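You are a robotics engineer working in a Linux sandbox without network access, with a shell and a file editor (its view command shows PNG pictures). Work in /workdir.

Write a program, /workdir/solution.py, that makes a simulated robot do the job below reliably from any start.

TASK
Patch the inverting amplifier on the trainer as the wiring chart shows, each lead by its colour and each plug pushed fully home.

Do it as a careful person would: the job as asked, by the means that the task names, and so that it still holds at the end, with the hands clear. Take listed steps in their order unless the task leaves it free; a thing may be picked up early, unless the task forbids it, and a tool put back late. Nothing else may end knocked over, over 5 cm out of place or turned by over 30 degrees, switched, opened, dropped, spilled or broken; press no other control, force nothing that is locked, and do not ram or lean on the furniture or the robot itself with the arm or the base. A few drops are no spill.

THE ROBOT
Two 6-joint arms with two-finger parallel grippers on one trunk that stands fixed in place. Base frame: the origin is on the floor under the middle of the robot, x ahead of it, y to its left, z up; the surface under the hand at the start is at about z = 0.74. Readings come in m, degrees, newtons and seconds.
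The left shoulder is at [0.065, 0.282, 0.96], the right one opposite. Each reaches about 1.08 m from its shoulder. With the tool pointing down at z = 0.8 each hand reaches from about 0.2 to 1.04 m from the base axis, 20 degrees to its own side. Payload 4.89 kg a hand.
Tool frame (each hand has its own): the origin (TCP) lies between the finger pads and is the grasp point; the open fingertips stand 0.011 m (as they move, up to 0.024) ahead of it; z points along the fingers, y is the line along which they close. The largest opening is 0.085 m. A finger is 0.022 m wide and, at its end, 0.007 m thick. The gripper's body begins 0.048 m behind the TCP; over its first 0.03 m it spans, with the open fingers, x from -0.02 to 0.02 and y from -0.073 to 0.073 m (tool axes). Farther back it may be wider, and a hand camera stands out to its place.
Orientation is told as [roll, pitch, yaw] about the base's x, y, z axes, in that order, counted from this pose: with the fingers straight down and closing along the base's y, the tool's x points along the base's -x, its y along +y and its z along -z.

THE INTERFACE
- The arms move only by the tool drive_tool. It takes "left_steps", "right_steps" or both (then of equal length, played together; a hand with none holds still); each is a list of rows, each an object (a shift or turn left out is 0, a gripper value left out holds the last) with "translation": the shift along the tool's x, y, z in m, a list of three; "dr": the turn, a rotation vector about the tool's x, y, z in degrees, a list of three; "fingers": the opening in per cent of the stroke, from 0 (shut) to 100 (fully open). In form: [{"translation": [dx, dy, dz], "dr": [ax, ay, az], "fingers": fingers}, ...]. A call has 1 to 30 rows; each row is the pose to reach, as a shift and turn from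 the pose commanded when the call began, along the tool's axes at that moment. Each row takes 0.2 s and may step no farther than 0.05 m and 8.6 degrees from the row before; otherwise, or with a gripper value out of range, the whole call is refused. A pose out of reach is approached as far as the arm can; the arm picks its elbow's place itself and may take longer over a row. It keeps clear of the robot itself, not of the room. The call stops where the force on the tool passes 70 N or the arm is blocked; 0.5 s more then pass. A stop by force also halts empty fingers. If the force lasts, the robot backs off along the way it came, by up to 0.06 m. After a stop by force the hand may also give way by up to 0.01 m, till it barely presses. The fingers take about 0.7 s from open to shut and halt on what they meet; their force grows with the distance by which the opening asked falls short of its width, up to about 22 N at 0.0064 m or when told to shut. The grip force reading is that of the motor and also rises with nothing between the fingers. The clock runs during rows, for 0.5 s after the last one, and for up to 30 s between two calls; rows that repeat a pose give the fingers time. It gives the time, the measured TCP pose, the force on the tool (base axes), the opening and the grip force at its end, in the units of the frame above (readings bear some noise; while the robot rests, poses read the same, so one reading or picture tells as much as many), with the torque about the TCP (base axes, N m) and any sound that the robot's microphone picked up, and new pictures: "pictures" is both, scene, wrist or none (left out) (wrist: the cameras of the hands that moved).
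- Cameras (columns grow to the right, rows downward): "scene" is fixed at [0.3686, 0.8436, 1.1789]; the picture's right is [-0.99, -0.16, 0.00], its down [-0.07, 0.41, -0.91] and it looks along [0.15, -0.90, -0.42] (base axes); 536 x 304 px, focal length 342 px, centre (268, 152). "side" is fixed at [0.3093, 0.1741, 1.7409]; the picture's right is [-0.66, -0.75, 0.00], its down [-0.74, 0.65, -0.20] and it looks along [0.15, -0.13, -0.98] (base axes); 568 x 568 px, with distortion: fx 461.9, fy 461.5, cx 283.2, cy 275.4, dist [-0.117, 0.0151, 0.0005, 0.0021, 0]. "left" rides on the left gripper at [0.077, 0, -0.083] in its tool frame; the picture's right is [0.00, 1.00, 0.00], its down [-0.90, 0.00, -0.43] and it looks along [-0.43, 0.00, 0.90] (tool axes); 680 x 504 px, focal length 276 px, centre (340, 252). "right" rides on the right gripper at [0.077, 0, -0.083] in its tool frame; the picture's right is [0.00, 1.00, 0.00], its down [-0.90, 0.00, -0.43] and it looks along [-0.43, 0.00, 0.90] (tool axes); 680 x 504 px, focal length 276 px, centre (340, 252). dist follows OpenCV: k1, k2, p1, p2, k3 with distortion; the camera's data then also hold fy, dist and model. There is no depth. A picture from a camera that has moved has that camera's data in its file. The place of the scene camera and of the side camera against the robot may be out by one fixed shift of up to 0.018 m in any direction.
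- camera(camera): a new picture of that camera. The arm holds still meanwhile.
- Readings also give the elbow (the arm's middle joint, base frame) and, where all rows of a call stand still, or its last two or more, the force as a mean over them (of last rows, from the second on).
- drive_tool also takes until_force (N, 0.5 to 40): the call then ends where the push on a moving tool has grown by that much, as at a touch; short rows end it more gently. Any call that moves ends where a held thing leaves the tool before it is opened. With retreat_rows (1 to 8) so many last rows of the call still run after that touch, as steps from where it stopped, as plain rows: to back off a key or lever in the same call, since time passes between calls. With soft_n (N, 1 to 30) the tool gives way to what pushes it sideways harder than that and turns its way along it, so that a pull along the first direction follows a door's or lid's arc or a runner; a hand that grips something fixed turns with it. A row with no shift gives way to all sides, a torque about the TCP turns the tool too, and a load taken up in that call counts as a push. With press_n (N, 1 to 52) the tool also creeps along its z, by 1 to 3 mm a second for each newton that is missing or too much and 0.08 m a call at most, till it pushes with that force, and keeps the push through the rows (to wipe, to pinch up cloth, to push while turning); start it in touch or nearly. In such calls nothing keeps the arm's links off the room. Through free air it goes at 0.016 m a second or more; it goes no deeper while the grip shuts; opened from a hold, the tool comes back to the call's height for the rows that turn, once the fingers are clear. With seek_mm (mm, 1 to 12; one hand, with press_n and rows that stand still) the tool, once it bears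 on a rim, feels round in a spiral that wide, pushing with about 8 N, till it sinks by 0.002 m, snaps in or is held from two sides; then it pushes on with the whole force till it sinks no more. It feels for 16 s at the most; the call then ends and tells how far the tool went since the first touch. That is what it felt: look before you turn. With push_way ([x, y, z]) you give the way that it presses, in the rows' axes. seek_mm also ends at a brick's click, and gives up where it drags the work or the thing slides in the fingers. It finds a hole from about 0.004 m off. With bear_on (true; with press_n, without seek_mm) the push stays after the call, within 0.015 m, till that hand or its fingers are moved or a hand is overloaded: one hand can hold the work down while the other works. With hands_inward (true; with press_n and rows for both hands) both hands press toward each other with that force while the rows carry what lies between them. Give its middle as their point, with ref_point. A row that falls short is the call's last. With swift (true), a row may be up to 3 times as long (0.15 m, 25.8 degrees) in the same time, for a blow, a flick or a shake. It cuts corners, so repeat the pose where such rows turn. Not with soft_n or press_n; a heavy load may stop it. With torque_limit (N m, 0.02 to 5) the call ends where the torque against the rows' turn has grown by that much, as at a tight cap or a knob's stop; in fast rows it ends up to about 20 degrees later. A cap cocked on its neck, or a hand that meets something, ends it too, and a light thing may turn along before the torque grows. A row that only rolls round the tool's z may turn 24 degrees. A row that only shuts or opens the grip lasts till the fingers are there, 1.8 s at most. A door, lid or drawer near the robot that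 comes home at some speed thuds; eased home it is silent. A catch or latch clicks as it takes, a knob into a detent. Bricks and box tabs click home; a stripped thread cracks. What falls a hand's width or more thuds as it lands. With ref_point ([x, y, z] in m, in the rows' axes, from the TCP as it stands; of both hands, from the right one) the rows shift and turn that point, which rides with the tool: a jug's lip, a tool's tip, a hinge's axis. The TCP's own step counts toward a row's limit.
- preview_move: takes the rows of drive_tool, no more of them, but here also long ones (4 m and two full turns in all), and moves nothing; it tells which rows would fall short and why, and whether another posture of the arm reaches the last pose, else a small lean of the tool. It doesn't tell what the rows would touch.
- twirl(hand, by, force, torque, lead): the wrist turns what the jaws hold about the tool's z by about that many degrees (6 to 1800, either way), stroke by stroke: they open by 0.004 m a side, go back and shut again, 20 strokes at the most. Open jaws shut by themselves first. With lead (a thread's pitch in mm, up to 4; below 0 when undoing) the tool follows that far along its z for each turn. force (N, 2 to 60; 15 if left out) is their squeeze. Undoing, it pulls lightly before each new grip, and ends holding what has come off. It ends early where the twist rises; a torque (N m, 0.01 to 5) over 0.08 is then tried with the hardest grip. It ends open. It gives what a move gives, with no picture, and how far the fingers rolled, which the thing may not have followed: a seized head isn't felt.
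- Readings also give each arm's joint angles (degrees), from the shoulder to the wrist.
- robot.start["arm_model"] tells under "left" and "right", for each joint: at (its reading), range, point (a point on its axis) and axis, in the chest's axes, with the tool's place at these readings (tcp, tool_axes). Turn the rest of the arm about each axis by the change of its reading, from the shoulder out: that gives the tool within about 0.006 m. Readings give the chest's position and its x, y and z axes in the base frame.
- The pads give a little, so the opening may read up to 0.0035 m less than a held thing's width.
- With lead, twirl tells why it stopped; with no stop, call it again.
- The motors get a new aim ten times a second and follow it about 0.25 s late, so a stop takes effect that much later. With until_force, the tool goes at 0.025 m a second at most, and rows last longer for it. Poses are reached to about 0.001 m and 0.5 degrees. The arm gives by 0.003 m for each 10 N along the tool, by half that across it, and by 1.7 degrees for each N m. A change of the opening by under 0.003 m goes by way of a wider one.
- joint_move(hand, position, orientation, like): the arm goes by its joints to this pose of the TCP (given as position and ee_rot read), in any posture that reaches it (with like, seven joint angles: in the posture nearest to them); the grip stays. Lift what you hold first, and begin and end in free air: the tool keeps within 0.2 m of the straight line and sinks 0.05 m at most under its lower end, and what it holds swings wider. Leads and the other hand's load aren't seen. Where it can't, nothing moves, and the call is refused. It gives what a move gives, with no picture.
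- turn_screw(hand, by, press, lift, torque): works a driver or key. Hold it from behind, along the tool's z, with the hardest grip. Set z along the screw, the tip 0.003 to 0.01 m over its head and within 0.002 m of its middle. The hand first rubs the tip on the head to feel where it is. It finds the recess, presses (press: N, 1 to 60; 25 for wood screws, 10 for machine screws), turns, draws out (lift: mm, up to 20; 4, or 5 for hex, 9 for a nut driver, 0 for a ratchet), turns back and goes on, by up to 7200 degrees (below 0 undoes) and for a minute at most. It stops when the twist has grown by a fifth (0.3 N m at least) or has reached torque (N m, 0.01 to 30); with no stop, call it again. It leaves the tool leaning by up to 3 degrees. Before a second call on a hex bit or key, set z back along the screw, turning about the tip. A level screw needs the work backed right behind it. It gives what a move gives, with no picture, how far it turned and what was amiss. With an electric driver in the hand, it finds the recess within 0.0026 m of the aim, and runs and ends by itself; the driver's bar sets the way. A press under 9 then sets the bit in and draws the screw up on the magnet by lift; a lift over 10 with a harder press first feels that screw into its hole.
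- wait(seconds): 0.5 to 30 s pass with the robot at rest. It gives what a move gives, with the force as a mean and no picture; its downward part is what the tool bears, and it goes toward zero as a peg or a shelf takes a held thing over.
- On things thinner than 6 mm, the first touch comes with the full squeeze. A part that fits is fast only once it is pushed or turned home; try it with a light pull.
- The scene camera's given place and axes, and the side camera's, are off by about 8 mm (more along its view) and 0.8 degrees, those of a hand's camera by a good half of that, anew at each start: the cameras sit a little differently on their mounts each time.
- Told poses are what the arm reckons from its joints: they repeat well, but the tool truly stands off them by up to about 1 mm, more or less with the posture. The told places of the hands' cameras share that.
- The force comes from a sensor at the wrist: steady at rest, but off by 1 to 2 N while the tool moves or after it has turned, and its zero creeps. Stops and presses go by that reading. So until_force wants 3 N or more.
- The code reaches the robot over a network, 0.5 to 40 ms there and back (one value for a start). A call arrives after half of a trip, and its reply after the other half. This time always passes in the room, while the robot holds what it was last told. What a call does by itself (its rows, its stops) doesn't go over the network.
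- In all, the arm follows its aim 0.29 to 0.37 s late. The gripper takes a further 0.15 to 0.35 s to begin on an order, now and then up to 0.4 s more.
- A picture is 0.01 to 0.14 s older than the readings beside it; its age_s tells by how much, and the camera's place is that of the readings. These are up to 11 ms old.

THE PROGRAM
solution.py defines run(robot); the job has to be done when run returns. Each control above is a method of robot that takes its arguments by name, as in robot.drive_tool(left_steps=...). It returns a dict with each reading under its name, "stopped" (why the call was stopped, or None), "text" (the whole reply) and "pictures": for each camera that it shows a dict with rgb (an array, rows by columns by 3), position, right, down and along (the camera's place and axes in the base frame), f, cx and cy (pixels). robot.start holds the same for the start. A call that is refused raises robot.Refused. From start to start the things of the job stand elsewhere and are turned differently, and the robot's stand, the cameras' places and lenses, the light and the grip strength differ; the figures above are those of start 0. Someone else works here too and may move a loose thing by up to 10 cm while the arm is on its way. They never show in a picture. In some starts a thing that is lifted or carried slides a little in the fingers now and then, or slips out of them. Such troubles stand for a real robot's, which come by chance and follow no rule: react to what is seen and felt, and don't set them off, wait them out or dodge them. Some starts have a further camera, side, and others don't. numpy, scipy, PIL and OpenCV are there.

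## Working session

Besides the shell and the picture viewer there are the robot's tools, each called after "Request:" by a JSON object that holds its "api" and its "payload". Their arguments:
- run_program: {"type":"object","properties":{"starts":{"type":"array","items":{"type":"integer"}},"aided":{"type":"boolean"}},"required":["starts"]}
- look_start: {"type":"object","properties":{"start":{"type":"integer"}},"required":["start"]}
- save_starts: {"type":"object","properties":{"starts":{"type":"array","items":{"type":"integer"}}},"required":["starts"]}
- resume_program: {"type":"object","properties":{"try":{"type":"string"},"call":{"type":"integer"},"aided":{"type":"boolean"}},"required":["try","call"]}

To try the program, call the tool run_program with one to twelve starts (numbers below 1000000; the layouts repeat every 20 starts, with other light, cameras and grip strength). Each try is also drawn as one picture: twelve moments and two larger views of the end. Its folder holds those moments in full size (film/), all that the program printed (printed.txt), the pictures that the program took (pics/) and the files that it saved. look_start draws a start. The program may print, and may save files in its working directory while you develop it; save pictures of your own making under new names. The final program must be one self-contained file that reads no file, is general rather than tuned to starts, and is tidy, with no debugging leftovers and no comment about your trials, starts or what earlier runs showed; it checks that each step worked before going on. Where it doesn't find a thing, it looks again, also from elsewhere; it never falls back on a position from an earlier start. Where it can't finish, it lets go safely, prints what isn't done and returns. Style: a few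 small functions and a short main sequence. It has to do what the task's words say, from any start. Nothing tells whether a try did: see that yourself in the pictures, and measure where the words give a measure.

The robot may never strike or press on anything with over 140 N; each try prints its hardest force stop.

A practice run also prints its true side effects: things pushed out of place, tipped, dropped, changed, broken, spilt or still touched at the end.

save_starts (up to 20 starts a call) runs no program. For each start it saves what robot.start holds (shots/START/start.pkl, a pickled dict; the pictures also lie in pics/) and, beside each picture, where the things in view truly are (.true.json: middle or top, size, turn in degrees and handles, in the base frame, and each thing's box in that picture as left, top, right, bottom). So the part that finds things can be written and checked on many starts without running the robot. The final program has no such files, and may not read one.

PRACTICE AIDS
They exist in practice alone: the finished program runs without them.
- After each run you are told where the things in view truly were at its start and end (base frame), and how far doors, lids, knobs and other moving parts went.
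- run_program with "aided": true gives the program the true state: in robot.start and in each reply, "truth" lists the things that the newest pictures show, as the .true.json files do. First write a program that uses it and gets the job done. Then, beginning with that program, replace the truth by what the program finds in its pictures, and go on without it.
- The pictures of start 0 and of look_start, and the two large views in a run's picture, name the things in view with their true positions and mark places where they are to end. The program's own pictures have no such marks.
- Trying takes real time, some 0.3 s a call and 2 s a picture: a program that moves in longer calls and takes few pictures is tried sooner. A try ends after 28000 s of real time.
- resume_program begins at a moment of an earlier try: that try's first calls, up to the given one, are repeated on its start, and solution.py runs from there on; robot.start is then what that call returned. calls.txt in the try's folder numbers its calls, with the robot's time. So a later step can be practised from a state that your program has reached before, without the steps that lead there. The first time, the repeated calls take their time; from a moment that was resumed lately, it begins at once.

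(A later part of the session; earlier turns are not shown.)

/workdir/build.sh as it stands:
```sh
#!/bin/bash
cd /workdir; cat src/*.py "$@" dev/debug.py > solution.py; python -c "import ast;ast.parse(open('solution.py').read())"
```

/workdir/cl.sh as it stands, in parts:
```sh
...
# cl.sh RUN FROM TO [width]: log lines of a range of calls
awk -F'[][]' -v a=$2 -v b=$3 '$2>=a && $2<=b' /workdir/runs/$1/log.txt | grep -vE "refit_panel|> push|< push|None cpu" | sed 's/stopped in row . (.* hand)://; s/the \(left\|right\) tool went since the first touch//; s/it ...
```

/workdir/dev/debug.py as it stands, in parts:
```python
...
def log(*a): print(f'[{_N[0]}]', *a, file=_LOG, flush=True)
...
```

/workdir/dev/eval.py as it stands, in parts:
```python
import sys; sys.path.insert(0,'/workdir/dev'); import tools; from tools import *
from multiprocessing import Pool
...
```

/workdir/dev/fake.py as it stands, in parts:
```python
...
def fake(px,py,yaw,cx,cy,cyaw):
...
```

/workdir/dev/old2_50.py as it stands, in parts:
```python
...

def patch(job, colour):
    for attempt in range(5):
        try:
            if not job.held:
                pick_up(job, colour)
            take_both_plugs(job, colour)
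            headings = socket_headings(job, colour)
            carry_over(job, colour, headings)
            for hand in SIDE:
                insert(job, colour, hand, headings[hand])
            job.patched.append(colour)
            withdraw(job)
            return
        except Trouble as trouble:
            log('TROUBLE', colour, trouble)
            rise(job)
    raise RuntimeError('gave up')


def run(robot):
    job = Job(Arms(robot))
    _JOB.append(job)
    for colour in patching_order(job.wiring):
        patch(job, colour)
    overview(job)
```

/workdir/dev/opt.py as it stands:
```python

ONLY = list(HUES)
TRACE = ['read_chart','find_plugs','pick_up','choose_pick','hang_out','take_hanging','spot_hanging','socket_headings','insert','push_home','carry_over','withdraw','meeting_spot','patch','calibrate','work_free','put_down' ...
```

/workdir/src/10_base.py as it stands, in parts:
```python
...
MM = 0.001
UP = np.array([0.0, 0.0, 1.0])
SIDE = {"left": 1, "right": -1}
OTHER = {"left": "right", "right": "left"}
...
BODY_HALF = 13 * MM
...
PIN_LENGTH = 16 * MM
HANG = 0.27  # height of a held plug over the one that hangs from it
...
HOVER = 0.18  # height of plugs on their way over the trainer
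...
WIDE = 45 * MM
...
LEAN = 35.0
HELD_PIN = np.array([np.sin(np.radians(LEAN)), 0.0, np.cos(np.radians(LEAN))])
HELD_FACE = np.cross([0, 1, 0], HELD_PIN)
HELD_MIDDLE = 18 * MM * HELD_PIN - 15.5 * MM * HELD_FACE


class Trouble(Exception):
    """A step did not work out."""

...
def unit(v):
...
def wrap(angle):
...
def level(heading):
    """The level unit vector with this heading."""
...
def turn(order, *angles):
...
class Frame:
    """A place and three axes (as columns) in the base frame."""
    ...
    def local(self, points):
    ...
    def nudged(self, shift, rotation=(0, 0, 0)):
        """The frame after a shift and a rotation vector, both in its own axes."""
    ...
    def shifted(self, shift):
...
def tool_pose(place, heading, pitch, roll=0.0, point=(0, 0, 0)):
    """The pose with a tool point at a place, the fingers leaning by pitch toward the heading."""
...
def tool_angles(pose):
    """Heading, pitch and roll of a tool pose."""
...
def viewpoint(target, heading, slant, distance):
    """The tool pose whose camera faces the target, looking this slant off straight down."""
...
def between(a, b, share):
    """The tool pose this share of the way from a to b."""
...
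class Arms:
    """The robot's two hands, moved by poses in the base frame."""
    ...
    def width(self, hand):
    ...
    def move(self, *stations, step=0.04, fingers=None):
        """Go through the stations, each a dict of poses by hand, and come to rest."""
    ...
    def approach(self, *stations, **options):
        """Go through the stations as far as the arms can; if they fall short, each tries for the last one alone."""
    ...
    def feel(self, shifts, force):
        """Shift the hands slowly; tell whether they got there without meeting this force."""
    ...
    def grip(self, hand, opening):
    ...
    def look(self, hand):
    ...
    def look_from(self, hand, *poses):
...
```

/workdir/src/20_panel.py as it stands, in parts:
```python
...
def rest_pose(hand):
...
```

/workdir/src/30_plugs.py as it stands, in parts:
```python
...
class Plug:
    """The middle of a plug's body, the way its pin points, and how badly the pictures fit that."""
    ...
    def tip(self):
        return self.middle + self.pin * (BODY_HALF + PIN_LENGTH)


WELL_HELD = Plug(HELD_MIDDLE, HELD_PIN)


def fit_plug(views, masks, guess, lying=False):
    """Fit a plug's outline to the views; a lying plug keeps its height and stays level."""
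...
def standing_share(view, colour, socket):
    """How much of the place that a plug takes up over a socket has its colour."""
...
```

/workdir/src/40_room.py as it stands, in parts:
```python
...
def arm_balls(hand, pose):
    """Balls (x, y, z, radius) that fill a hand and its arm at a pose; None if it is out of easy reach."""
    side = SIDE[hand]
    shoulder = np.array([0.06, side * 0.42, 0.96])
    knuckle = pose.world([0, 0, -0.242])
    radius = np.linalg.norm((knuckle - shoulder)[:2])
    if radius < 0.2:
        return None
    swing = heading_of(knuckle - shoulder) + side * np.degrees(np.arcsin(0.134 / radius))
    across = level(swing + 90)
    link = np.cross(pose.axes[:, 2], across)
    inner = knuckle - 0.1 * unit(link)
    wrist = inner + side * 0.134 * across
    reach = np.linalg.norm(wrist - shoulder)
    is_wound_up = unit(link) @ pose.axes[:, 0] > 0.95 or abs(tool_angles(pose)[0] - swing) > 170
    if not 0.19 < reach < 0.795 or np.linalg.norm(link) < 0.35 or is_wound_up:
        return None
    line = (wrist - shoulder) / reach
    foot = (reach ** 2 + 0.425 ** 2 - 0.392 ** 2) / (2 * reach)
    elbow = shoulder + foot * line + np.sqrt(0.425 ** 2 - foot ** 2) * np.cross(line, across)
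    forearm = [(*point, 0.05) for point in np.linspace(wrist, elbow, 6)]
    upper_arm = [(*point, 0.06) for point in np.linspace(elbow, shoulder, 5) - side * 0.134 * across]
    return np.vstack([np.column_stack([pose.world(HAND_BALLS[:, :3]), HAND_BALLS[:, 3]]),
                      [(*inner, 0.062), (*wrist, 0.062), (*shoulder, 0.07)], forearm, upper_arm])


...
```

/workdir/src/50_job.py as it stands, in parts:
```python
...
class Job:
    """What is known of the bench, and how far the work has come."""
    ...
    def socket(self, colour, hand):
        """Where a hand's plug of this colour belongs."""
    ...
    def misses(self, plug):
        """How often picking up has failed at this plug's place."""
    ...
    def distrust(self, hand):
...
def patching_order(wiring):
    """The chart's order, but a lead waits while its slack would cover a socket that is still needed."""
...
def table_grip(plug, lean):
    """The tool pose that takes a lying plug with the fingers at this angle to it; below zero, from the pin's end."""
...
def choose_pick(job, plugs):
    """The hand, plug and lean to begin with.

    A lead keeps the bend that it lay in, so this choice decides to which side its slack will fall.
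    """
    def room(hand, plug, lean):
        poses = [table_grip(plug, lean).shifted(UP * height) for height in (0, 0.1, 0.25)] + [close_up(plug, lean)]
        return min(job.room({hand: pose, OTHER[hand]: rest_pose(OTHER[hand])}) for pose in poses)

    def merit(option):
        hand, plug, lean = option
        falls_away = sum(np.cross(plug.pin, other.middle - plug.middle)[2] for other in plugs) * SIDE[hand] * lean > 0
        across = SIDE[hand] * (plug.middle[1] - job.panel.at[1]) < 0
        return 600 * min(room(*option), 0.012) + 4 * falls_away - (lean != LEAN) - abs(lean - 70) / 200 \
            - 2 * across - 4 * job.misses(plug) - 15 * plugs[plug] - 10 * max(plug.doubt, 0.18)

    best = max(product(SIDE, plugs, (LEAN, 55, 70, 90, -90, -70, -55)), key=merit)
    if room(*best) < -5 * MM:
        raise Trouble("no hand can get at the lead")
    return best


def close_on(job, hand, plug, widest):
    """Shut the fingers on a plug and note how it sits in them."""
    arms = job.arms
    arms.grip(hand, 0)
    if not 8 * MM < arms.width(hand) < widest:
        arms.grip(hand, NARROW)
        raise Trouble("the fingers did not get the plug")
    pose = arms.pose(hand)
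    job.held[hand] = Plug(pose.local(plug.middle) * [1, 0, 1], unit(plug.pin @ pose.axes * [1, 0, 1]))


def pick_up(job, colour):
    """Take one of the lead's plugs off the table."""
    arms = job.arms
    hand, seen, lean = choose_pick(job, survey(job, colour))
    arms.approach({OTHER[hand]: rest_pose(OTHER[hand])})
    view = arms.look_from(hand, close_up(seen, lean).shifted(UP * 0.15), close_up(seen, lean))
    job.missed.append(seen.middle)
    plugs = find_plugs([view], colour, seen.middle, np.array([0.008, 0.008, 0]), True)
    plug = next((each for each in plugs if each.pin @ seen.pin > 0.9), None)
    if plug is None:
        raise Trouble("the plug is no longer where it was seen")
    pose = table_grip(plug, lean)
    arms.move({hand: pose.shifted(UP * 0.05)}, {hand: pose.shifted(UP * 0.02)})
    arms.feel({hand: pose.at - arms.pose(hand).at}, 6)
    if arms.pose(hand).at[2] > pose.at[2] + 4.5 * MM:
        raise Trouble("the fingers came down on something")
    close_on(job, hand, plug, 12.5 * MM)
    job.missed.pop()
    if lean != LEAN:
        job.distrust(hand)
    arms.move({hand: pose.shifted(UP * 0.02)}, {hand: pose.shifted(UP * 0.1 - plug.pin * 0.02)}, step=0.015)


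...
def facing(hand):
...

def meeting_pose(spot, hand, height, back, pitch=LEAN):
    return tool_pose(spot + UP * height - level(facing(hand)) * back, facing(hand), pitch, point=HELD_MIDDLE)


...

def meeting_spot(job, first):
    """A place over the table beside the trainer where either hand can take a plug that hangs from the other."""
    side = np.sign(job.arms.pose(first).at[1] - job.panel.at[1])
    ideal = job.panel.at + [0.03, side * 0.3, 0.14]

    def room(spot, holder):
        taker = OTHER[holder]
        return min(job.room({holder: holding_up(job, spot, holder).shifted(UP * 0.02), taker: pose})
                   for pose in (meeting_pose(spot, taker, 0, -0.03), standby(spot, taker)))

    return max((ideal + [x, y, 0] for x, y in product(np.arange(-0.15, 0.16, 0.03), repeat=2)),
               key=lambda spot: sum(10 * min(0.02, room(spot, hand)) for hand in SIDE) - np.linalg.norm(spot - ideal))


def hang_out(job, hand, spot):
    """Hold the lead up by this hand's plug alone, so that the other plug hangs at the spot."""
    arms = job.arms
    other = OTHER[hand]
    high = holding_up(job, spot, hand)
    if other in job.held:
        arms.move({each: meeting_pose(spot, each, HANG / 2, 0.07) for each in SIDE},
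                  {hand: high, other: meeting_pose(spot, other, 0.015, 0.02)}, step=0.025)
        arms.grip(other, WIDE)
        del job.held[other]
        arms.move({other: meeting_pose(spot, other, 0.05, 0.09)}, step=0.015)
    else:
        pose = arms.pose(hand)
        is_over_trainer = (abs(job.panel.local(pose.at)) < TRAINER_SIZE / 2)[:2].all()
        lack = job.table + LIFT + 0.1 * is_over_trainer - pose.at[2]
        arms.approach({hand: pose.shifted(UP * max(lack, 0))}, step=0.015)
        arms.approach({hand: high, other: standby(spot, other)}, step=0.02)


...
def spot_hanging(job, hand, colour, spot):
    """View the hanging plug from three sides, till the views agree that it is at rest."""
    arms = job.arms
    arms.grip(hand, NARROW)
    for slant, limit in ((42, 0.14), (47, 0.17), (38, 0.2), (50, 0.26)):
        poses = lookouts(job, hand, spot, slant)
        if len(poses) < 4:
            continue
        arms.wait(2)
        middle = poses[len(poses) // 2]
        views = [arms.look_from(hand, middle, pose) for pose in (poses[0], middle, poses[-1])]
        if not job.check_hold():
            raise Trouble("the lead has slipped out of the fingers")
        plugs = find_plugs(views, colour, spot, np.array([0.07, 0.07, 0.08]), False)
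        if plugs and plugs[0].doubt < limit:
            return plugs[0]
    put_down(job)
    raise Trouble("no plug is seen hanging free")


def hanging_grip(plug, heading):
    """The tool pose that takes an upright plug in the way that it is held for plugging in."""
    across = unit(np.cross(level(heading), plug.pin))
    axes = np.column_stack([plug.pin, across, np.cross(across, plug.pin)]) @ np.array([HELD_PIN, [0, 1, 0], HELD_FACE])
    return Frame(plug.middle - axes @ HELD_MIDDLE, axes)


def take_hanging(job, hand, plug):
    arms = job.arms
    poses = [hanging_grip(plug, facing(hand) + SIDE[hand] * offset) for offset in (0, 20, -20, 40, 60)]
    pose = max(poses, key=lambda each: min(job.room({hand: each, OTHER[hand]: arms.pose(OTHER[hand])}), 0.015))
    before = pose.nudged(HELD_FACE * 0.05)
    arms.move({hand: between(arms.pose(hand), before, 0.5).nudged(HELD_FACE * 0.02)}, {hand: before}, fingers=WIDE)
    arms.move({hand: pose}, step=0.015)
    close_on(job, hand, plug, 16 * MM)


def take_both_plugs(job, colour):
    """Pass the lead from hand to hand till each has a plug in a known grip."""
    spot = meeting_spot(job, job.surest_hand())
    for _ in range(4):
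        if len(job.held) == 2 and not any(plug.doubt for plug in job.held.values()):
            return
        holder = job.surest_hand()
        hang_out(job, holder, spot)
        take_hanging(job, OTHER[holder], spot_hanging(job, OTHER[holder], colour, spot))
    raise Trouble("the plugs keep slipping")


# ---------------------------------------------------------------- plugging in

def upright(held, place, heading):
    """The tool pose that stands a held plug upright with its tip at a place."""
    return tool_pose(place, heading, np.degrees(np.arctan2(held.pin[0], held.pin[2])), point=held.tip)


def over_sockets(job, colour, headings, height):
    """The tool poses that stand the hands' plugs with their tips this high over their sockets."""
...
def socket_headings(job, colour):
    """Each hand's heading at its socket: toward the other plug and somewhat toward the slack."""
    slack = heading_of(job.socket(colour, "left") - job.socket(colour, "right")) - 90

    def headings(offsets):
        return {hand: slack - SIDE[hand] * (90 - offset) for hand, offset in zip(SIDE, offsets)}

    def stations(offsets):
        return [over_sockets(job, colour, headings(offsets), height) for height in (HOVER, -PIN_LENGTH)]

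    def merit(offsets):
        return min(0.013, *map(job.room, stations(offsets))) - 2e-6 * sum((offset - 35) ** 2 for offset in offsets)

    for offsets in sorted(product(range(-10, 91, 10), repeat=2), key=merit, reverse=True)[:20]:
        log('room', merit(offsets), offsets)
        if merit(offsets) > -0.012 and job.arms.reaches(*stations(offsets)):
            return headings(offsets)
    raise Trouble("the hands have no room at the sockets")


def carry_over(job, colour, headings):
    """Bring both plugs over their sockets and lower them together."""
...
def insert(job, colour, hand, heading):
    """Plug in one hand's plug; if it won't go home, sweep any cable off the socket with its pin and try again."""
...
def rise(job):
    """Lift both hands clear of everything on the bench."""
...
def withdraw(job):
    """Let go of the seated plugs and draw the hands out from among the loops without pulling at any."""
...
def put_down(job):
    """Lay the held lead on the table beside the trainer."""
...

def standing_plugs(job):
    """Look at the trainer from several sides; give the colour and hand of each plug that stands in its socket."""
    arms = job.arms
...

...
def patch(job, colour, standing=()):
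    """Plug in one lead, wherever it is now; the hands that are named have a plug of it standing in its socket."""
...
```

```bash
cd /workdir && cat > dev/ed.py <<'E'
class Ed:
    def __init__(s,f): s.f='/workdir/src/'+f; s.s=open(s.f).read()
    def put(s,start,end,new):
        a=s.s.index(start); b=s.s.index(end,a+1) if end else len(s.s); s.s=s.s[:a]+new+s.s[b:]; s.save()
    def rep(s,a,b):
        assert a in s.s,a; s.s=s.s.replace(a,b); s.save()
    def save(s): open(s.f,'w').write(s.s)
E
python - <<'E'
import sys; sys.path.insert(0,'/workdir/dev'); from ed import Ed
e=Ed('40_room.py')
e.rep("    if not 0.19 < reach < 0.795 or","    is_folded = reach < 0.19 and np.linalg.norm((wrist - shoulder)[:2]) < 0.155\n    if is_folded or reach > 0.795 or")
e=Ed('30_plugs.py')
e.rep('''        return self.middle + self.pin * (BODY_HALF + PIN_LENGTH)
''','''        return self.middle + self.pin * (BODY_HALF + PIN_LENGTH)

    @property
    def lean(self):
        """For a plug told in a tool's frame, the angle from the fingers to its pin."""
        return np.degrees(np.arctan2(self.pin[0], self.pin[2]))
''')
e=Ed('50_job.py')
e.put('def meeting_pose','def meeting_spot','''def meeting_pose(spot, hand, height, back, held=WELL_HELD, pitch=LEAN):
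    """The pose that holds a plug above the spot and back from it, with its cable toward the other hand."""
    place = spot + UP * height - level(facing(hand)) * back
    if held.lean < 0:
        return tool_pose(place, wrap(facing(hand) + 180), -pitch, point=held.middle)
    return tool_pose(place, facing(hand), pitch, point=held.middle)


def standby(spot, hand):
    return viewpoint(spot, facing(hand) * 0.6, 42, 0.33)


def holding_up(spot, hand, held):
    """The pose that lets the far plug hang at the spot; a plug that is to be taken anew is spared a sharp bend."""
    if not held.doubt:
        return meeting_pose(spot, hand, HANG, 0.04)
    return meeting_pose(spot, hand, HANG + 0.04 * (1 - held.pin[2]), 0.05, held, 0)


def holding_down(spot, hand, held):
    """The pose that holds a plug nearly as it will hang, with slack left in its cable."""
    pitch = np.clip(abs(held.lean), 20, 55)
    tilt = np.radians(abs(held.lean) - pitch)
    return meeting_pose(spot, hand, 0.025 + 0.05 * (1 - np.cos(tilt)), 0.04 * np.sin(tilt), held, pitch)


''')
e.put('    def room(spot, holder)','    return max((ideal','''    def room(spot, upper):
        lower = OTHER[upper]
        high = holding_up(spot, upper, job.held.get(upper, WELL_HELD)).shifted(UP * 0.02)
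        lows = (standby(spot, lower), meeting_pose(spot, lower, 0, -0.03),
                holding_down(spot, lower, job.held.get(lower, WELL_HELD)))
        return min(job.room({upper: high, lower: low}) for low in lows)

''')
e.put('    high = holding_up(job','    else:\n        pose','''    high = holding_up(spot, hand, job.held[hand])
    if other in job.held:
        held = job.held[other]
        low = holding_down(spot, other, held)
        passing = {hand: meeting_pose(spot, hand, HANG / 2, 0.07, job.held[hand]),
                   other: meeting_pose(spot, other, HANG / 2, 0.07, held, abs(tool_angles(low)[1]))}
        arms.move(passing, {hand: high, other: low}, step=0.025)
        arms.grip(other, WIDE)
        del job.held[other]
        arms.approach({other: low.shifted(UP * 0.03 - level(facing(other)) * 0.08)}, step=0.015)
''')
e.rep('''        views = [arms.look_from(hand, middle, pose) for pose in (poses[0], middle, poses[-1])]
''','''        views = [arms.look_from(hand, middle, pose) for pose in (poses[0], poses[-1])] + [arms.look(OTHER[hand])]
''')
e.put('def hanging_grip','def take_both_plugs','''def hanging_grip(plug, heading):
    """The tool pose that takes a hanging plug, as nearly as may be in the way that it is held for plugging in."""
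    across = unit(np.cross(plug.pin, np.cross(level(heading + 90), plug.pin)))
    axes = np.column_stack([plug.pin, across, np.cross(across, plug.pin)]) @ np.array([HELD_PIN, [0, 1, 0], HELD_FACE])
    pitch = np.degrees(np.arctan2(axes[:, 2] @ level(heading), -axes[2, 2]))
    axes = axes @ turn("y", pitch - np.clip(pitch, 15, 60))
    is_exact = 15 < pitch < 60
    return Frame(plug.middle - axes @ (HELD_MIDDLE if is_exact else [0, 0, 15 * MM]), axes)


def take_hanging(job, hand, plug):
    """Shut the fingers on a hanging plug; if they get it by its edges, once more from another side."""
    arms = job.arms
    poses = {offset: hanging_grip(plug, facing(hand) + SIDE[hand] * offset) for offset in (0, 20, -20, 40, -40, 60)}

    def merit(offset):
        room = min(job.room({hand: poses[offset].nudged(HELD_FACE * back), OTHER[hand]: arms.pose(OTHER[hand])})
                   for back in (0, 0.05))
        return min(room, 0.012) - 2e-4 * max(abs(tool_angles(poses[offset])[2]), 15)

    first = max(poses, key=merit)
    before = poses[first].nudged(HELD_FACE * 0.05)
    arms.approach({hand: between(arms.pose(hand), before, 0.5).nudged(HELD_FACE * 0.02)}, {hand: before}, fingers=WIDE)
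    arms.move({hand: poses[first]}, step=0.015)
    close_on(job, hand, plug, 16 * MM)
    second = max((offset for offset in poses if abs(offset - first) == 40), key=merit)
    if arms.width(hand) > 12.5 * MM and merit(second) > -0.005:
        del job.held[hand]
        arms.grip(hand, WIDE)
        arms.move({hand: poses[second]})
        close_on(job, hand, plug, 16 * MM)


''')
e.rep('''    job.held[hand] = Plug(pose.local(plug.middle) * [1, 0, 1], unit(plug.pin @ pose.axes * [1, 0, 1]))
''','''    job.held[hand] = Plug(pose.local(plug.middle) * [1, 0, 1], unit(plug.pin @ pose.axes * [1, 0, 1]))
    if abs(job.held[hand].lean - LEAN) > 3:
        job.distrust(hand)
''')
e.rep('''    if lean != LEAN:
        job.distrust(hand)
''','')
e.rep('''    arms.feel({hand: pose.at - arms.pose(hand).at}, 6)
    if arms.pose(hand).at[2] > pose.at[2] + 4.5 * MM:
        raise Trouble("the fingers came down on something")
''','''    if not arms.feel({hand: pose.at - arms.pose(hand).at}, 5):
        if arms.pose(hand).at[2] > pose.at[2] + (4.5 if job.misses(seen) > 1 else 1.2) * MM:
            raise Trouble("the fingers came down on something")
        arms.move({hand: arms.pose(hand).shifted(UP * 0.7 * MM)})
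''')
e.rep("for other in plugs) * SIDE[hand] * lean > 0","for other in plugs) * SIDE[hand] > 0")
e.rep("- abs(lean - 70) / 200 \\","- (lean - 55) % 180 / 60 \\")
e.rep("4 * falls_away - (lean != LEAN) - (lean - 55) % 180 / 60","4 * falls_away - PICK_LEANS[lean]")
e.rep("(LEAN, 55, 70, 90, -90, -70, -55))","PICK_LEANS)")
e.rep("np.degrees(np.arctan2(held.pin[0], held.pin[2])), point=held.tip","held.lean, point=held.tip")
e.rep("product(range(-10, 91, 10), repeat=2)","product(range(-50, 101, 10), repeat=2)")
e.rep("for _ in range(4):\n        if len(job.held)","for _ in range(5):\n        if len(job.held)")
e.put('def standing_plugs',None,'''def patch(job, colour):
    if not job.held:
        pick_up(job, colour)
    take_both_plugs(job, colour)
    headings = socket_headings(job, colour)
    carry_over(job, colour, headings)
    for hand in SIDE:
        insert(job, colour, hand, headings[hand])
    job.patched.append(colour)
    withdraw(job)


def keep_trying(job, colour):
    """Patch a lead, taking up again after trouble; end with both hands empty and clear."""
    for attempt in range(8):
        try:
            rise(job)
            if job.held and attempt in (3, 6, 7):
                put_down(job)
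            if colour not in job.patched and attempt < 6:
                patch(job, colour)
            return
        except Trouble as trouble:
            log('TROUBLE', colour, trouble)
            if attempt >= MAXTRY: raise RuntimeError('gave up')


def leads_in_place(job):
    """Look at the trainer from several sides; give the leads whose plugs are both seen standing in their sockets."""
    arms = job.arms
    views = []
    for hand, side in SIDE.items():
        arms.approach({OTHER[hand]: rest_pose(OTHER[hand])})
        views += [arms.look_from(hand, viewpoint(job.panel.at, side * heading, slant, 0.34))
                  for heading, slant in ((60, -25), (-20, 32))]
    shares = {(colour, hand): max(standing_share(view, colour, job.socket(colour, hand)) for view in views)
              for colour, hand in product(job.patched, SIDE)}
    log('shares', min(shares.values(), default=0))
    return [colour for colour in job.patched if min(shares[colour, hand] for hand in SIDE) > 0.45]


def run(robot):
    job = Job(Arms(robot))
    _JOB.append(job)
    for colour in patching_order(job.wiring):
        if colour in ONLY:
            keep_trying(job, colour)
    done = leads_in_place(job)
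    job.arms.approach({hand: rest_pose(hand) for hand in SIDE})
    for colour in ONLY:
        if colour not in done:
            print(f"Not done: the {colour} lead is not patched.")
''')
e=Ed('10_base.py')
e.rep('''HELD_MIDDLE = 18 * MM * HELD_PIN - 15.5 * MM * HELD_FACE
''','''HELD_MIDDLE = 18 * MM * HELD_PIN - 15.5 * MM * HELD_FACE

# The angles at which a lying plug may be taken (below zero: from its pin's end), each with the bother that it brings.
PICK_LEANS = {LEAN: 0.0, 70: 1.0, 55: 1.1, 90: 1.2, -90: 1.6, -70: 2.0, -55: 2.4}
''')
E
sed -i "s/^ONLY = .*/ONLY = ['purple','green','yellow']; MAXTRY = 1/" dev/opt.py; ./build.sh dev/opt.py
cat > dev/plan.py <<'E'
import sys,re,json; sys.path.insert(0,'/workdir/dev'); from fake import *
tools.log=lambda *a: None
class A:
    def reaches(s,*a): return True
    def pose(s,h): return s.p
done=set()
for d in sorted(glob.glob('runs/0*'),reverse=True):
    s=int(d.split('start')[1])%20
    if s in done or not os.path.exists(d+'/log.txt'): continue
    L=open(d+'/log.txt').read()
    m=re.search(r'< read_chart \[F\(\[([^\]]*)\] z\[[^\]]*\] h([-\d.]*)',L); n=re.search(r'< calibrate F\(\[([^\]]*)\] z\[[^\]]*\] h([-\d.]*)',L)
    if not(m and n): continue
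    done.add(s); c=np.array(m.group(1).split(),float); p=np.array(n.group(1).split(),float)
    job=fake(p[0],p[1],float(n.group(2)),c[0],c[1],float(m.group(2))); job.arms=A(); o=[]
    for c in patching_order(job.wiring):
        m=re.search(r'> pick_up \[., %s\].*?> choose_pick ([^\n]*)'%c,L,re.S); t=''
        pl={Plug(np.array(a.split(),float),np.array(b.split(),float),0.05):0 for a,b in re.findall(r'P\(\[([^\]]*)\] \[([^\]]*)\]',m.group(1))} if m else {}
        if pl:
            h,q,l=choose_pick(job,pl); fa=sum(np.cross(q.pin,x.middle-q.middle)[2] for x in pl)*SIDE[h]>0
            pose=job.arms.p=table_grip(q,l); job.held={h:Plug(pose.local(q.middle),q.pin@pose.axes,float(l!=LEAN))}
            if l!=LEAN or not fa: t=f'{h[0]}{l:.0f}'+('' if fa else '!')+str(((meeting_spot(job,h)-job.panel.at)[:2]*100).round().astype(int))
        job.held={}
        try:
            H=socket_headings(job,c); rm=min(job.room(over_sockets(job,c,H,z)) for z in (HOVER,-PIN_LENGTH))
            if c=='yellow' or rm<0.008: t+=f"({H['left']:.0f},{H['right']:.0f};{rm*1000:.0f})"
        except Trouble: t+='NOROOM'
        if t: o.append(c[:3]+':'+t)
        job.patched.append(c)
    print(s,job.panel.at[:2].round(2),*o)
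E
python dev/plan.py
```

```text
9 [0.54 0.11] yel:(-65,-5;12)
8 [0.38 0.09] pur:r90[  6 -30] yel:l-55[ 3 30](-104,-4;12)
7 [ 0.64 -0.02] pur:r70[  0 -27] yel:(-56,4;12)
6 [0.61 0.13] yel:(-59,1;12)
4 [0.48 0.12] yel:(-76,4;12)
3 [0.5 0.1] blu:l70[ 3 27] yel:(-65,-5;12)
2 [0.5  0.04] pur:r90[  3 -30] yel:l-70[ 3 30](-66,-6;12)
19 [ 0.41 -0.03] pur:l-90[  3 -15] gre:r90[  3 -30] yel:l-90[ 3 30](-70,0;12)
14 [0.37 0.08] pur:r-90[  6 -30] gre:r70[  6 -30] yel:r-70[ 3 30](-108,82;5)
1 [0.42 0.13] pur:r70[  3 -30] yel:(-87,73;5)
5 [0.56 0.02] yel:(-60,-0;12)
0 [0.49 0.04] yel:(-55,5;12)
```

```bash
cd /workdir && ls && wc -l src/*.py dev/*.py && cat dev/opt.py && cat src/10_base.py
```

```text
build.sh
cl.sh
dev
lg.sh
pics
runs
shots
solution.py
src
start0
v
   307 src/10_base.py
   134 src/20_panel.py
   144 src/30_plugs.py
    38 src/40_room.py
   568 src/50_job.py
    42 dev/base0.py
     9 dev/crop.py
    95 dev/debug.py
    13 dev/e1.py
    12 dev/e2.py
    38 dev/e3.py
    59 dev/e4.py
    13 dev/e5.py
   157 dev/e6.py
    23 dev/e7.py
    15 dev/e8.py
     7 dev/ed.py
    36 dev/eval.py
    15 dev/fake.py
    24 dev/m1.py
    93 dev/m2.py
    19 dev/m3.py
    27 dev/m4.py
    26 dev/mkset.py
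    15 dev/mont.py
   414 dev/old2_50.py
   118 dev/old_30.py
   308 dev/old_50.py
     3 dev/opt.py
    29 dev/plan.py
    31 dev/t1.py
    23 dev/tools.py
  2855 total

ONLY = ['purple','green','yellow']; MAXTRY = 1
TRACE = ['read_chart','find_plugs','pick_up','choose_pick','hang_out','take_hanging','spot_hanging','socket_headings','insert','push_home','carry_over','withdraw','meeting_spot','patch','calibrate','work_free','put_down','pull_out','standing_plugs','take_standing']
"""Patch the amplifier trainer as its wiring chart shows.

One hand picks up a plug and lifts the lead, the other takes the plug that hangs
down, and the two plugs are then pushed into their sockets one after the other.
"""
from contextlib import suppress
from dataclasses import dataclass, replace
from functools import cached_property
from itertools import product

import cv2
import numpy as np
from scipy.optimize import least_squares
from scipy.spatial import KDTree
from scipy.spatial.transform import Rotation

MM = 0.001
UP = np.array([0.0, 0.0, 1.0])
SIDE = {"left": 1, "right": -1}
OTHER = {"left": "right", "right": "left"}

# The trainer: sockets in mm from the middle of its face, x to its far edge and y to its left.
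SOCKETS = {
    "+12 V": (70, 125), "-12 V": (25, 125), "0 V": (-20, 125), "SINE": (-82, 125),
    "SQUARE": (-82, 80), "A": (-82, 25), "B": (-82, -25), "C": (-82, -75), "D": (-82, -125),
    "E": (-30, -80), "F": (-30, -130), "IN- 1": (-5, 45), "IN- 2": (-30, 0), "IN+": (45, 45),
    "V+": (70, 0), "V-": (70, -45), "OUT": (25, -85),
}
LAYOUT = np.array([(x, y, 0) for x, y in SOCKETS.values()]) * MM
TRAINER_SIZE = np.array([0.24, 0.34, 0.05])
TRAINER_BOX = (TRAINER_SIZE * [-0.5, -0.5, -1], TRAINER_SIZE * [0.5, 0.5, 0])
RING_RADIUS = 7.1 * MM
TABLE_GUESS = 0.74
STAND_BOX = ((-1, -0.6, 0), (0.17, 0.6, 0.81))

# The chart: a leaning sheet with a drawing of the trainer's face; its box is told from the drawing's middle.
CHART_LEAN = 60.0
CHART_SCALE = 0.94
CHART_HEIGHT = 0.118
CHART_BOX = ((-0.14, -0.262, -0.03), (0.168, 0.162, 0.002))

# The leads, in the order of the chart's list, each with its hue and how far that may be off, in degrees.
HUES = {"red": (2, 13), "blue": (225, 12), "black": None, "yellow": (49, 14), "green": (136, 25),
        "orange": (24, 12), "purple": (270, 20)}

# A plug, measured from the middle of its body.
BODY_HALF = 13 * MM
BODY_THICK = 10 * MM
PIN_LENGTH = 16 * MM

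HANG = 0.27  # height of a held plug over the one that hangs from it
LIFT = 0.40  # height that takes a whole lead off the ground
CLEAR = 0.25  # height of a hand that is clear of everything on the table
HOVER = 0.18  # height of plugs on their way over the trainer

# Where each hand looks for a lead: a place told from the trainer's face, heading, slant, distance, doubt let pass.
SURVEYS = (
    ((0.0, 0.28, -0.05), 90, -5, 0.36, 0.18),
    ((-0.04, 0.3, -0.05), 0, -15, 0.36, 0.18),
    ((0.0, 0.42, -0.05), 90, -5, 0.32, 0.2),
    ((0.0, 0.1, 0.0), 90, -10, 0.3, 0.2),
    ((0.1, 0.3, -0.05), 50, -5, 0.3, 0.28),
    ((-0.1, 0.3, -0.05), 60, -20, 0.3, 0.28),
)

# The hand, in its tool frame.
CAMERA_AT = np.array([0.077, 0.0, -0.083])
CAMERA_LEAN = 10.0
FINGERTIP = 24 * MM
FINGER_HALF = 11 * MM
STIFFNESS = 2.8 / MM
STROKE = 85 * MM
NARROW = 24 * MM
WIDE = 45 * MM
HAND_BALLS = MM * np.array(
    [(0, side * y, z, r) for side in (1, -1) for y, z, r in ((20, -8, 12), (32, -28, 19), (48, -52, 20), (30, -78, 21))]
    + [(82, 0, -97, 20), (55, 0, -112, 12), (-40, 0, -99, 22), (0, 0, -125, 42), (0, 0, -175, 42), (0, 0, -242, 58)])

# A plug is held aslant, so that it can both be taken off the table and be stood upright.
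LEAN = 35.0
HELD_PIN = np.array([np.sin(np.radians(LEAN)), 0.0, np.cos(np.radians(LEAN))])
HELD_FACE = np.cross([0, 1, 0], HELD_PIN)
HELD_MIDDLE = 18 * MM * HELD_PIN - 15.5 * MM * HELD_FACE

# The angles at which a lying plug may be taken (below zero: from its pin's end), each with the bother that it brings.
PICK_LEANS = {LEAN: 0.0, 70: 1.0, 55: 1.1, 90: 1.2, -90: 1.6, -70: 2.0, -55: 2.4}


class Trouble(Exception):
    """A step did not work out."""


class FellShort(Trouble):
    """An arm could not go all the way."""


# ---------------------------------------------------------------- geometry

def unit(v):
    return v / np.linalg.norm(v, axis=-1, keepdims=True)


def wrap(angle):
    return (angle + 180.0) % 360.0 - 180.0


def level(heading):
    """The level unit vector with this heading."""
    return np.array([np.cos(np.radians(heading)), np.sin(np.radians(heading)), 0.0])


def heading_of(v):
    return np.degrees(np.arctan2(v[1], v[0]))


def turn(order, *angles):
    return Rotation.from_euler(order, np.squeeze(angles), degrees=True).as_matrix()


@dataclass(frozen=True, eq=False)
class Frame:
    """A place and three axes (as columns) in the base frame."""
    at: np.ndarray
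    axes: np.ndarray

    def world(self, points):
        return self.at + np.asarray(points) @ self.axes.T

    def local(self, points):
        return (np.asarray(points) - self.at) @ self.axes

    def nudged(self, shift, rotation=(0, 0, 0)):
        """The frame after a shift and a rotation vector, both in its own axes."""
        return Frame(self.world(shift), self.axes @ Rotation.from_rotvec(rotation).as_matrix())

    def shifted(self, shift):
        return Frame(self.at + shift, self.axes)


FINGERS_DOWN = np.diag([-1.0, 1.0, -1.0])


def tool_pose(place, heading, pitch, roll=0.0, point=(0, 0, 0)):
    """The pose with a tool point at a place, the fingers leaning by pitch toward the heading."""
    axes = turn("yxz", -pitch, roll, heading) @ FINGERS_DOWN
    return Frame(np.asarray(place) - axes @ point, axes)


def tool_angles(pose):
    """Heading, pitch and roll of a tool pose."""
    lean, roll, heading = Rotation.from_matrix(pose.axes @ FINGERS_DOWN).as_euler("yxz", degrees=True)
    return np.array([heading, -lean, roll])


def viewpoint(target, heading, slant, distance):
    """The tool pose whose camera faces the target, looking this slant off straight down."""
    ray = level(heading) * np.sin(np.radians(slant)) - UP * np.cos(np.radians(slant))
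    return tool_pose(target - ray * distance, heading, slant - CAMERA_LEAN, point=CAMERA_AT)


def between(a, b, share):
    """The tool pose this share of the way from a to b."""
    angles = tool_angles(a) * (1 - share) + tool_angles(b) * share
    return tool_pose(a.at * (1 - share) + b.at * share, *angles)


def strides(a, b, shift, angle):
    """How many steps of at most this shift and angle lie between two tool poses."""
    return max(np.linalg.norm(b.at - a.at) / shift, np.linalg.norm(tool_angles(b) - tool_angles(a)) / angle)


@dataclass(eq=False)
class View:
    """A picture with its camera's frame (right, down, along)."""
    hand: str
    rgb: np.ndarray
    eye: Frame
    focal: float
    centre: np.ndarray

    @cached_property
    def dimmest(self):
        return self.rgb.min(axis=2)

    def pixels(self, points):
        p = self.eye.local(points)
        return self.centre + self.focal * p[..., :2] / np.maximum(p[..., 2:], MM)

    def shows(self, points):
        """Whether points lie in the picture and are not behind the camera's own fingers."""
        across, down = np.moveaxis(self.pixels(points) - self.centre, -1, 0)
        return (abs(across) < self.centre[0] - 2) & (down > 2 - self.centre[1]) \
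            & (down < 22 + 0.45 * np.maximum(abs(across) - 80, 0))

    def sample(self, image, points):
        """An image's values at a two-dimensional array of points."""
        return cv2.remap(image, self.pixels(points).astype(np.float32), None, cv2.INTER_LINEAR)

    def flat(self, image, plane, reach, step):
        """The image as it lies on a frame's x-y plane; rows run along x, columns along y."""
        ticks = np.arange(-round(reach / step), round(reach / step) + 1) * step
        x, y = np.meshgrid(ticks, ticks, indexing="ij")
        return self.sample(image, plane.world(np.dstack([x, y, 0 * x])))


# ---------------------------------------------------------------- arms and cameras

class Arms:
    """The robot's two hands, moved by poses in the base frame."""

    def __init__(self, robot):
        self.robot = robot
        self.reading = robot.start
        self.mount_error = {hand: np.zeros(6) for hand in SIDE}
        self.white = {hand: np.ones(3) for hand in SIDE}

    def pose(self, hand):
        axes = turn("xyz", *self.reading[hand + "_ee_rot"]) @ FINGERS_DOWN
        return Frame(np.array(self.reading[hand + "_position"]), axes)

    def force(self, hand):
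        return np.array(self.reading[hand + "_force"])

    def torque(self, hand):
        return np.array(self.reading[hand + "_wrist_torque"])

    def width(self, hand):
        return self.reading[hand + "_grip_width"]

    def heard(self, sound):
        return sound in str(self.reading.get("heard"))

    def rows(self, paths, fingers=None):
        """Each hand's list of poses as the rows of a call."""
        steps = {}
        for hand, path in paths.items():
            start = self.pose(hand)
            grip = {} if fingers is None else {"fingers": fingers / STROKE * 100}
            steps[hand + "_steps"] = [
                {"translation": start.local(pose.at).tolist(),
                 "dr": Rotation.from_matrix(start.axes.T @ pose.axes).as_rotvec(degrees=True).tolist(),
                 **grip} for pose in path]
        return steps

    def reaches(self, *stations):
        paths = {hand: [station[hand] for station in stations] for hand in stations[0]}
        return "fall short" not in self.robot.preview_move(**self.rows(paths))["text"]

    def play(self, paths, fingers=None, **options):
        try:
            self.reading = self.robot.drive_tool(**self.rows(paths, fingers), **options)
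        except self.robot.Refused as refusal:
            raise Trouble(f"a move was refused: {refusal}") from refusal

    def move(self, *stations, step=0.04, fingers=None):
        """Go through the stations, each a dict of poses by hand, and come to rest."""
        paths = {hand: [self.pose(hand)] for station in stations for hand in station}
        for station in stations:
            legs = {hand: (path[-1], station.get(hand, path[-1])) for hand, path in paths.items()}
            count = 1 + int(max(strides(a, b, step, 6.5) for a, b in legs.values()))
            for hand, (a, b) in legs.items():
                paths[hand] += [between(a, b, (i + 1) / count) for i in range(count)]
        paths = {hand: path[1:] + path[-1:] for hand, path in paths.items()}
        for first in range(0, max(map(len, paths.values())), 30):
            part = {hand: path[first:first + 30] for hand, path in paths.items()}
            self.play(part, fingers)
            if self.reading["stopped"]:
                raise Trouble(f"a move was stopped: {self.reading['stopped']}")
            for hand, path in part.items():
                if strides(self.pose(hand), path[-1], 0.009, 2.0) > 1:
                    raise FellShort(f"the {hand} hand fell short of its aim")

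    def approach(self, *stations, **options):
        """Go through the stations as far as the arms can; if they fall short, each tries for the last one alone."""
        try:
            self.move(*stations, **options)
        except FellShort:
            for hand, pose in stations[-1].items():
                with suppress(FellShort):
                    self.move({hand: pose}, **options)

    def feel(self, shifts, force):
        """Shift the hands slowly; tell whether they got there without meeting this force."""
        rows = 1 + int(max(map(np.linalg.norm, shifts.values())) / 0.02)
        shares = [*np.arange(1, rows + 1) / rows, 1]
        paths = {hand: [self.pose(hand).shifted(shift * share) for share in shares] for hand, shift in shifts.items()}
        self.play(paths, until_force=force)
        return not self.reading["stopped"]

    def grip(self, hand, opening):
        self.play({hand: [self.pose(hand)] * 3}, opening)

    def wait(self, seconds):
        self.reading = self.robot.wait(seconds=seconds)

    def look(self, hand):
        shot = self.robot.camera(camera=hand)["pictures"][hand]
        axes = Rotation.from_matrix(np.column_stack([shot["right"], shot["down"], shot["along"]]))
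        eye = Frame(np.array(shot["position"]), axes.as_matrix())
        return View(hand, np.float32(shot["rgb"] / self.white[hand]), eye.nudged(*np.split(self.mount_error[hand], 2)),
                    shot["f"], np.array([shot["cx"], shot["cy"]]) - 0.5)

    def look_from(self, hand, *poses):
        self.approach(*({hand: pose} for pose in poses))
        return self.look(hand)
```

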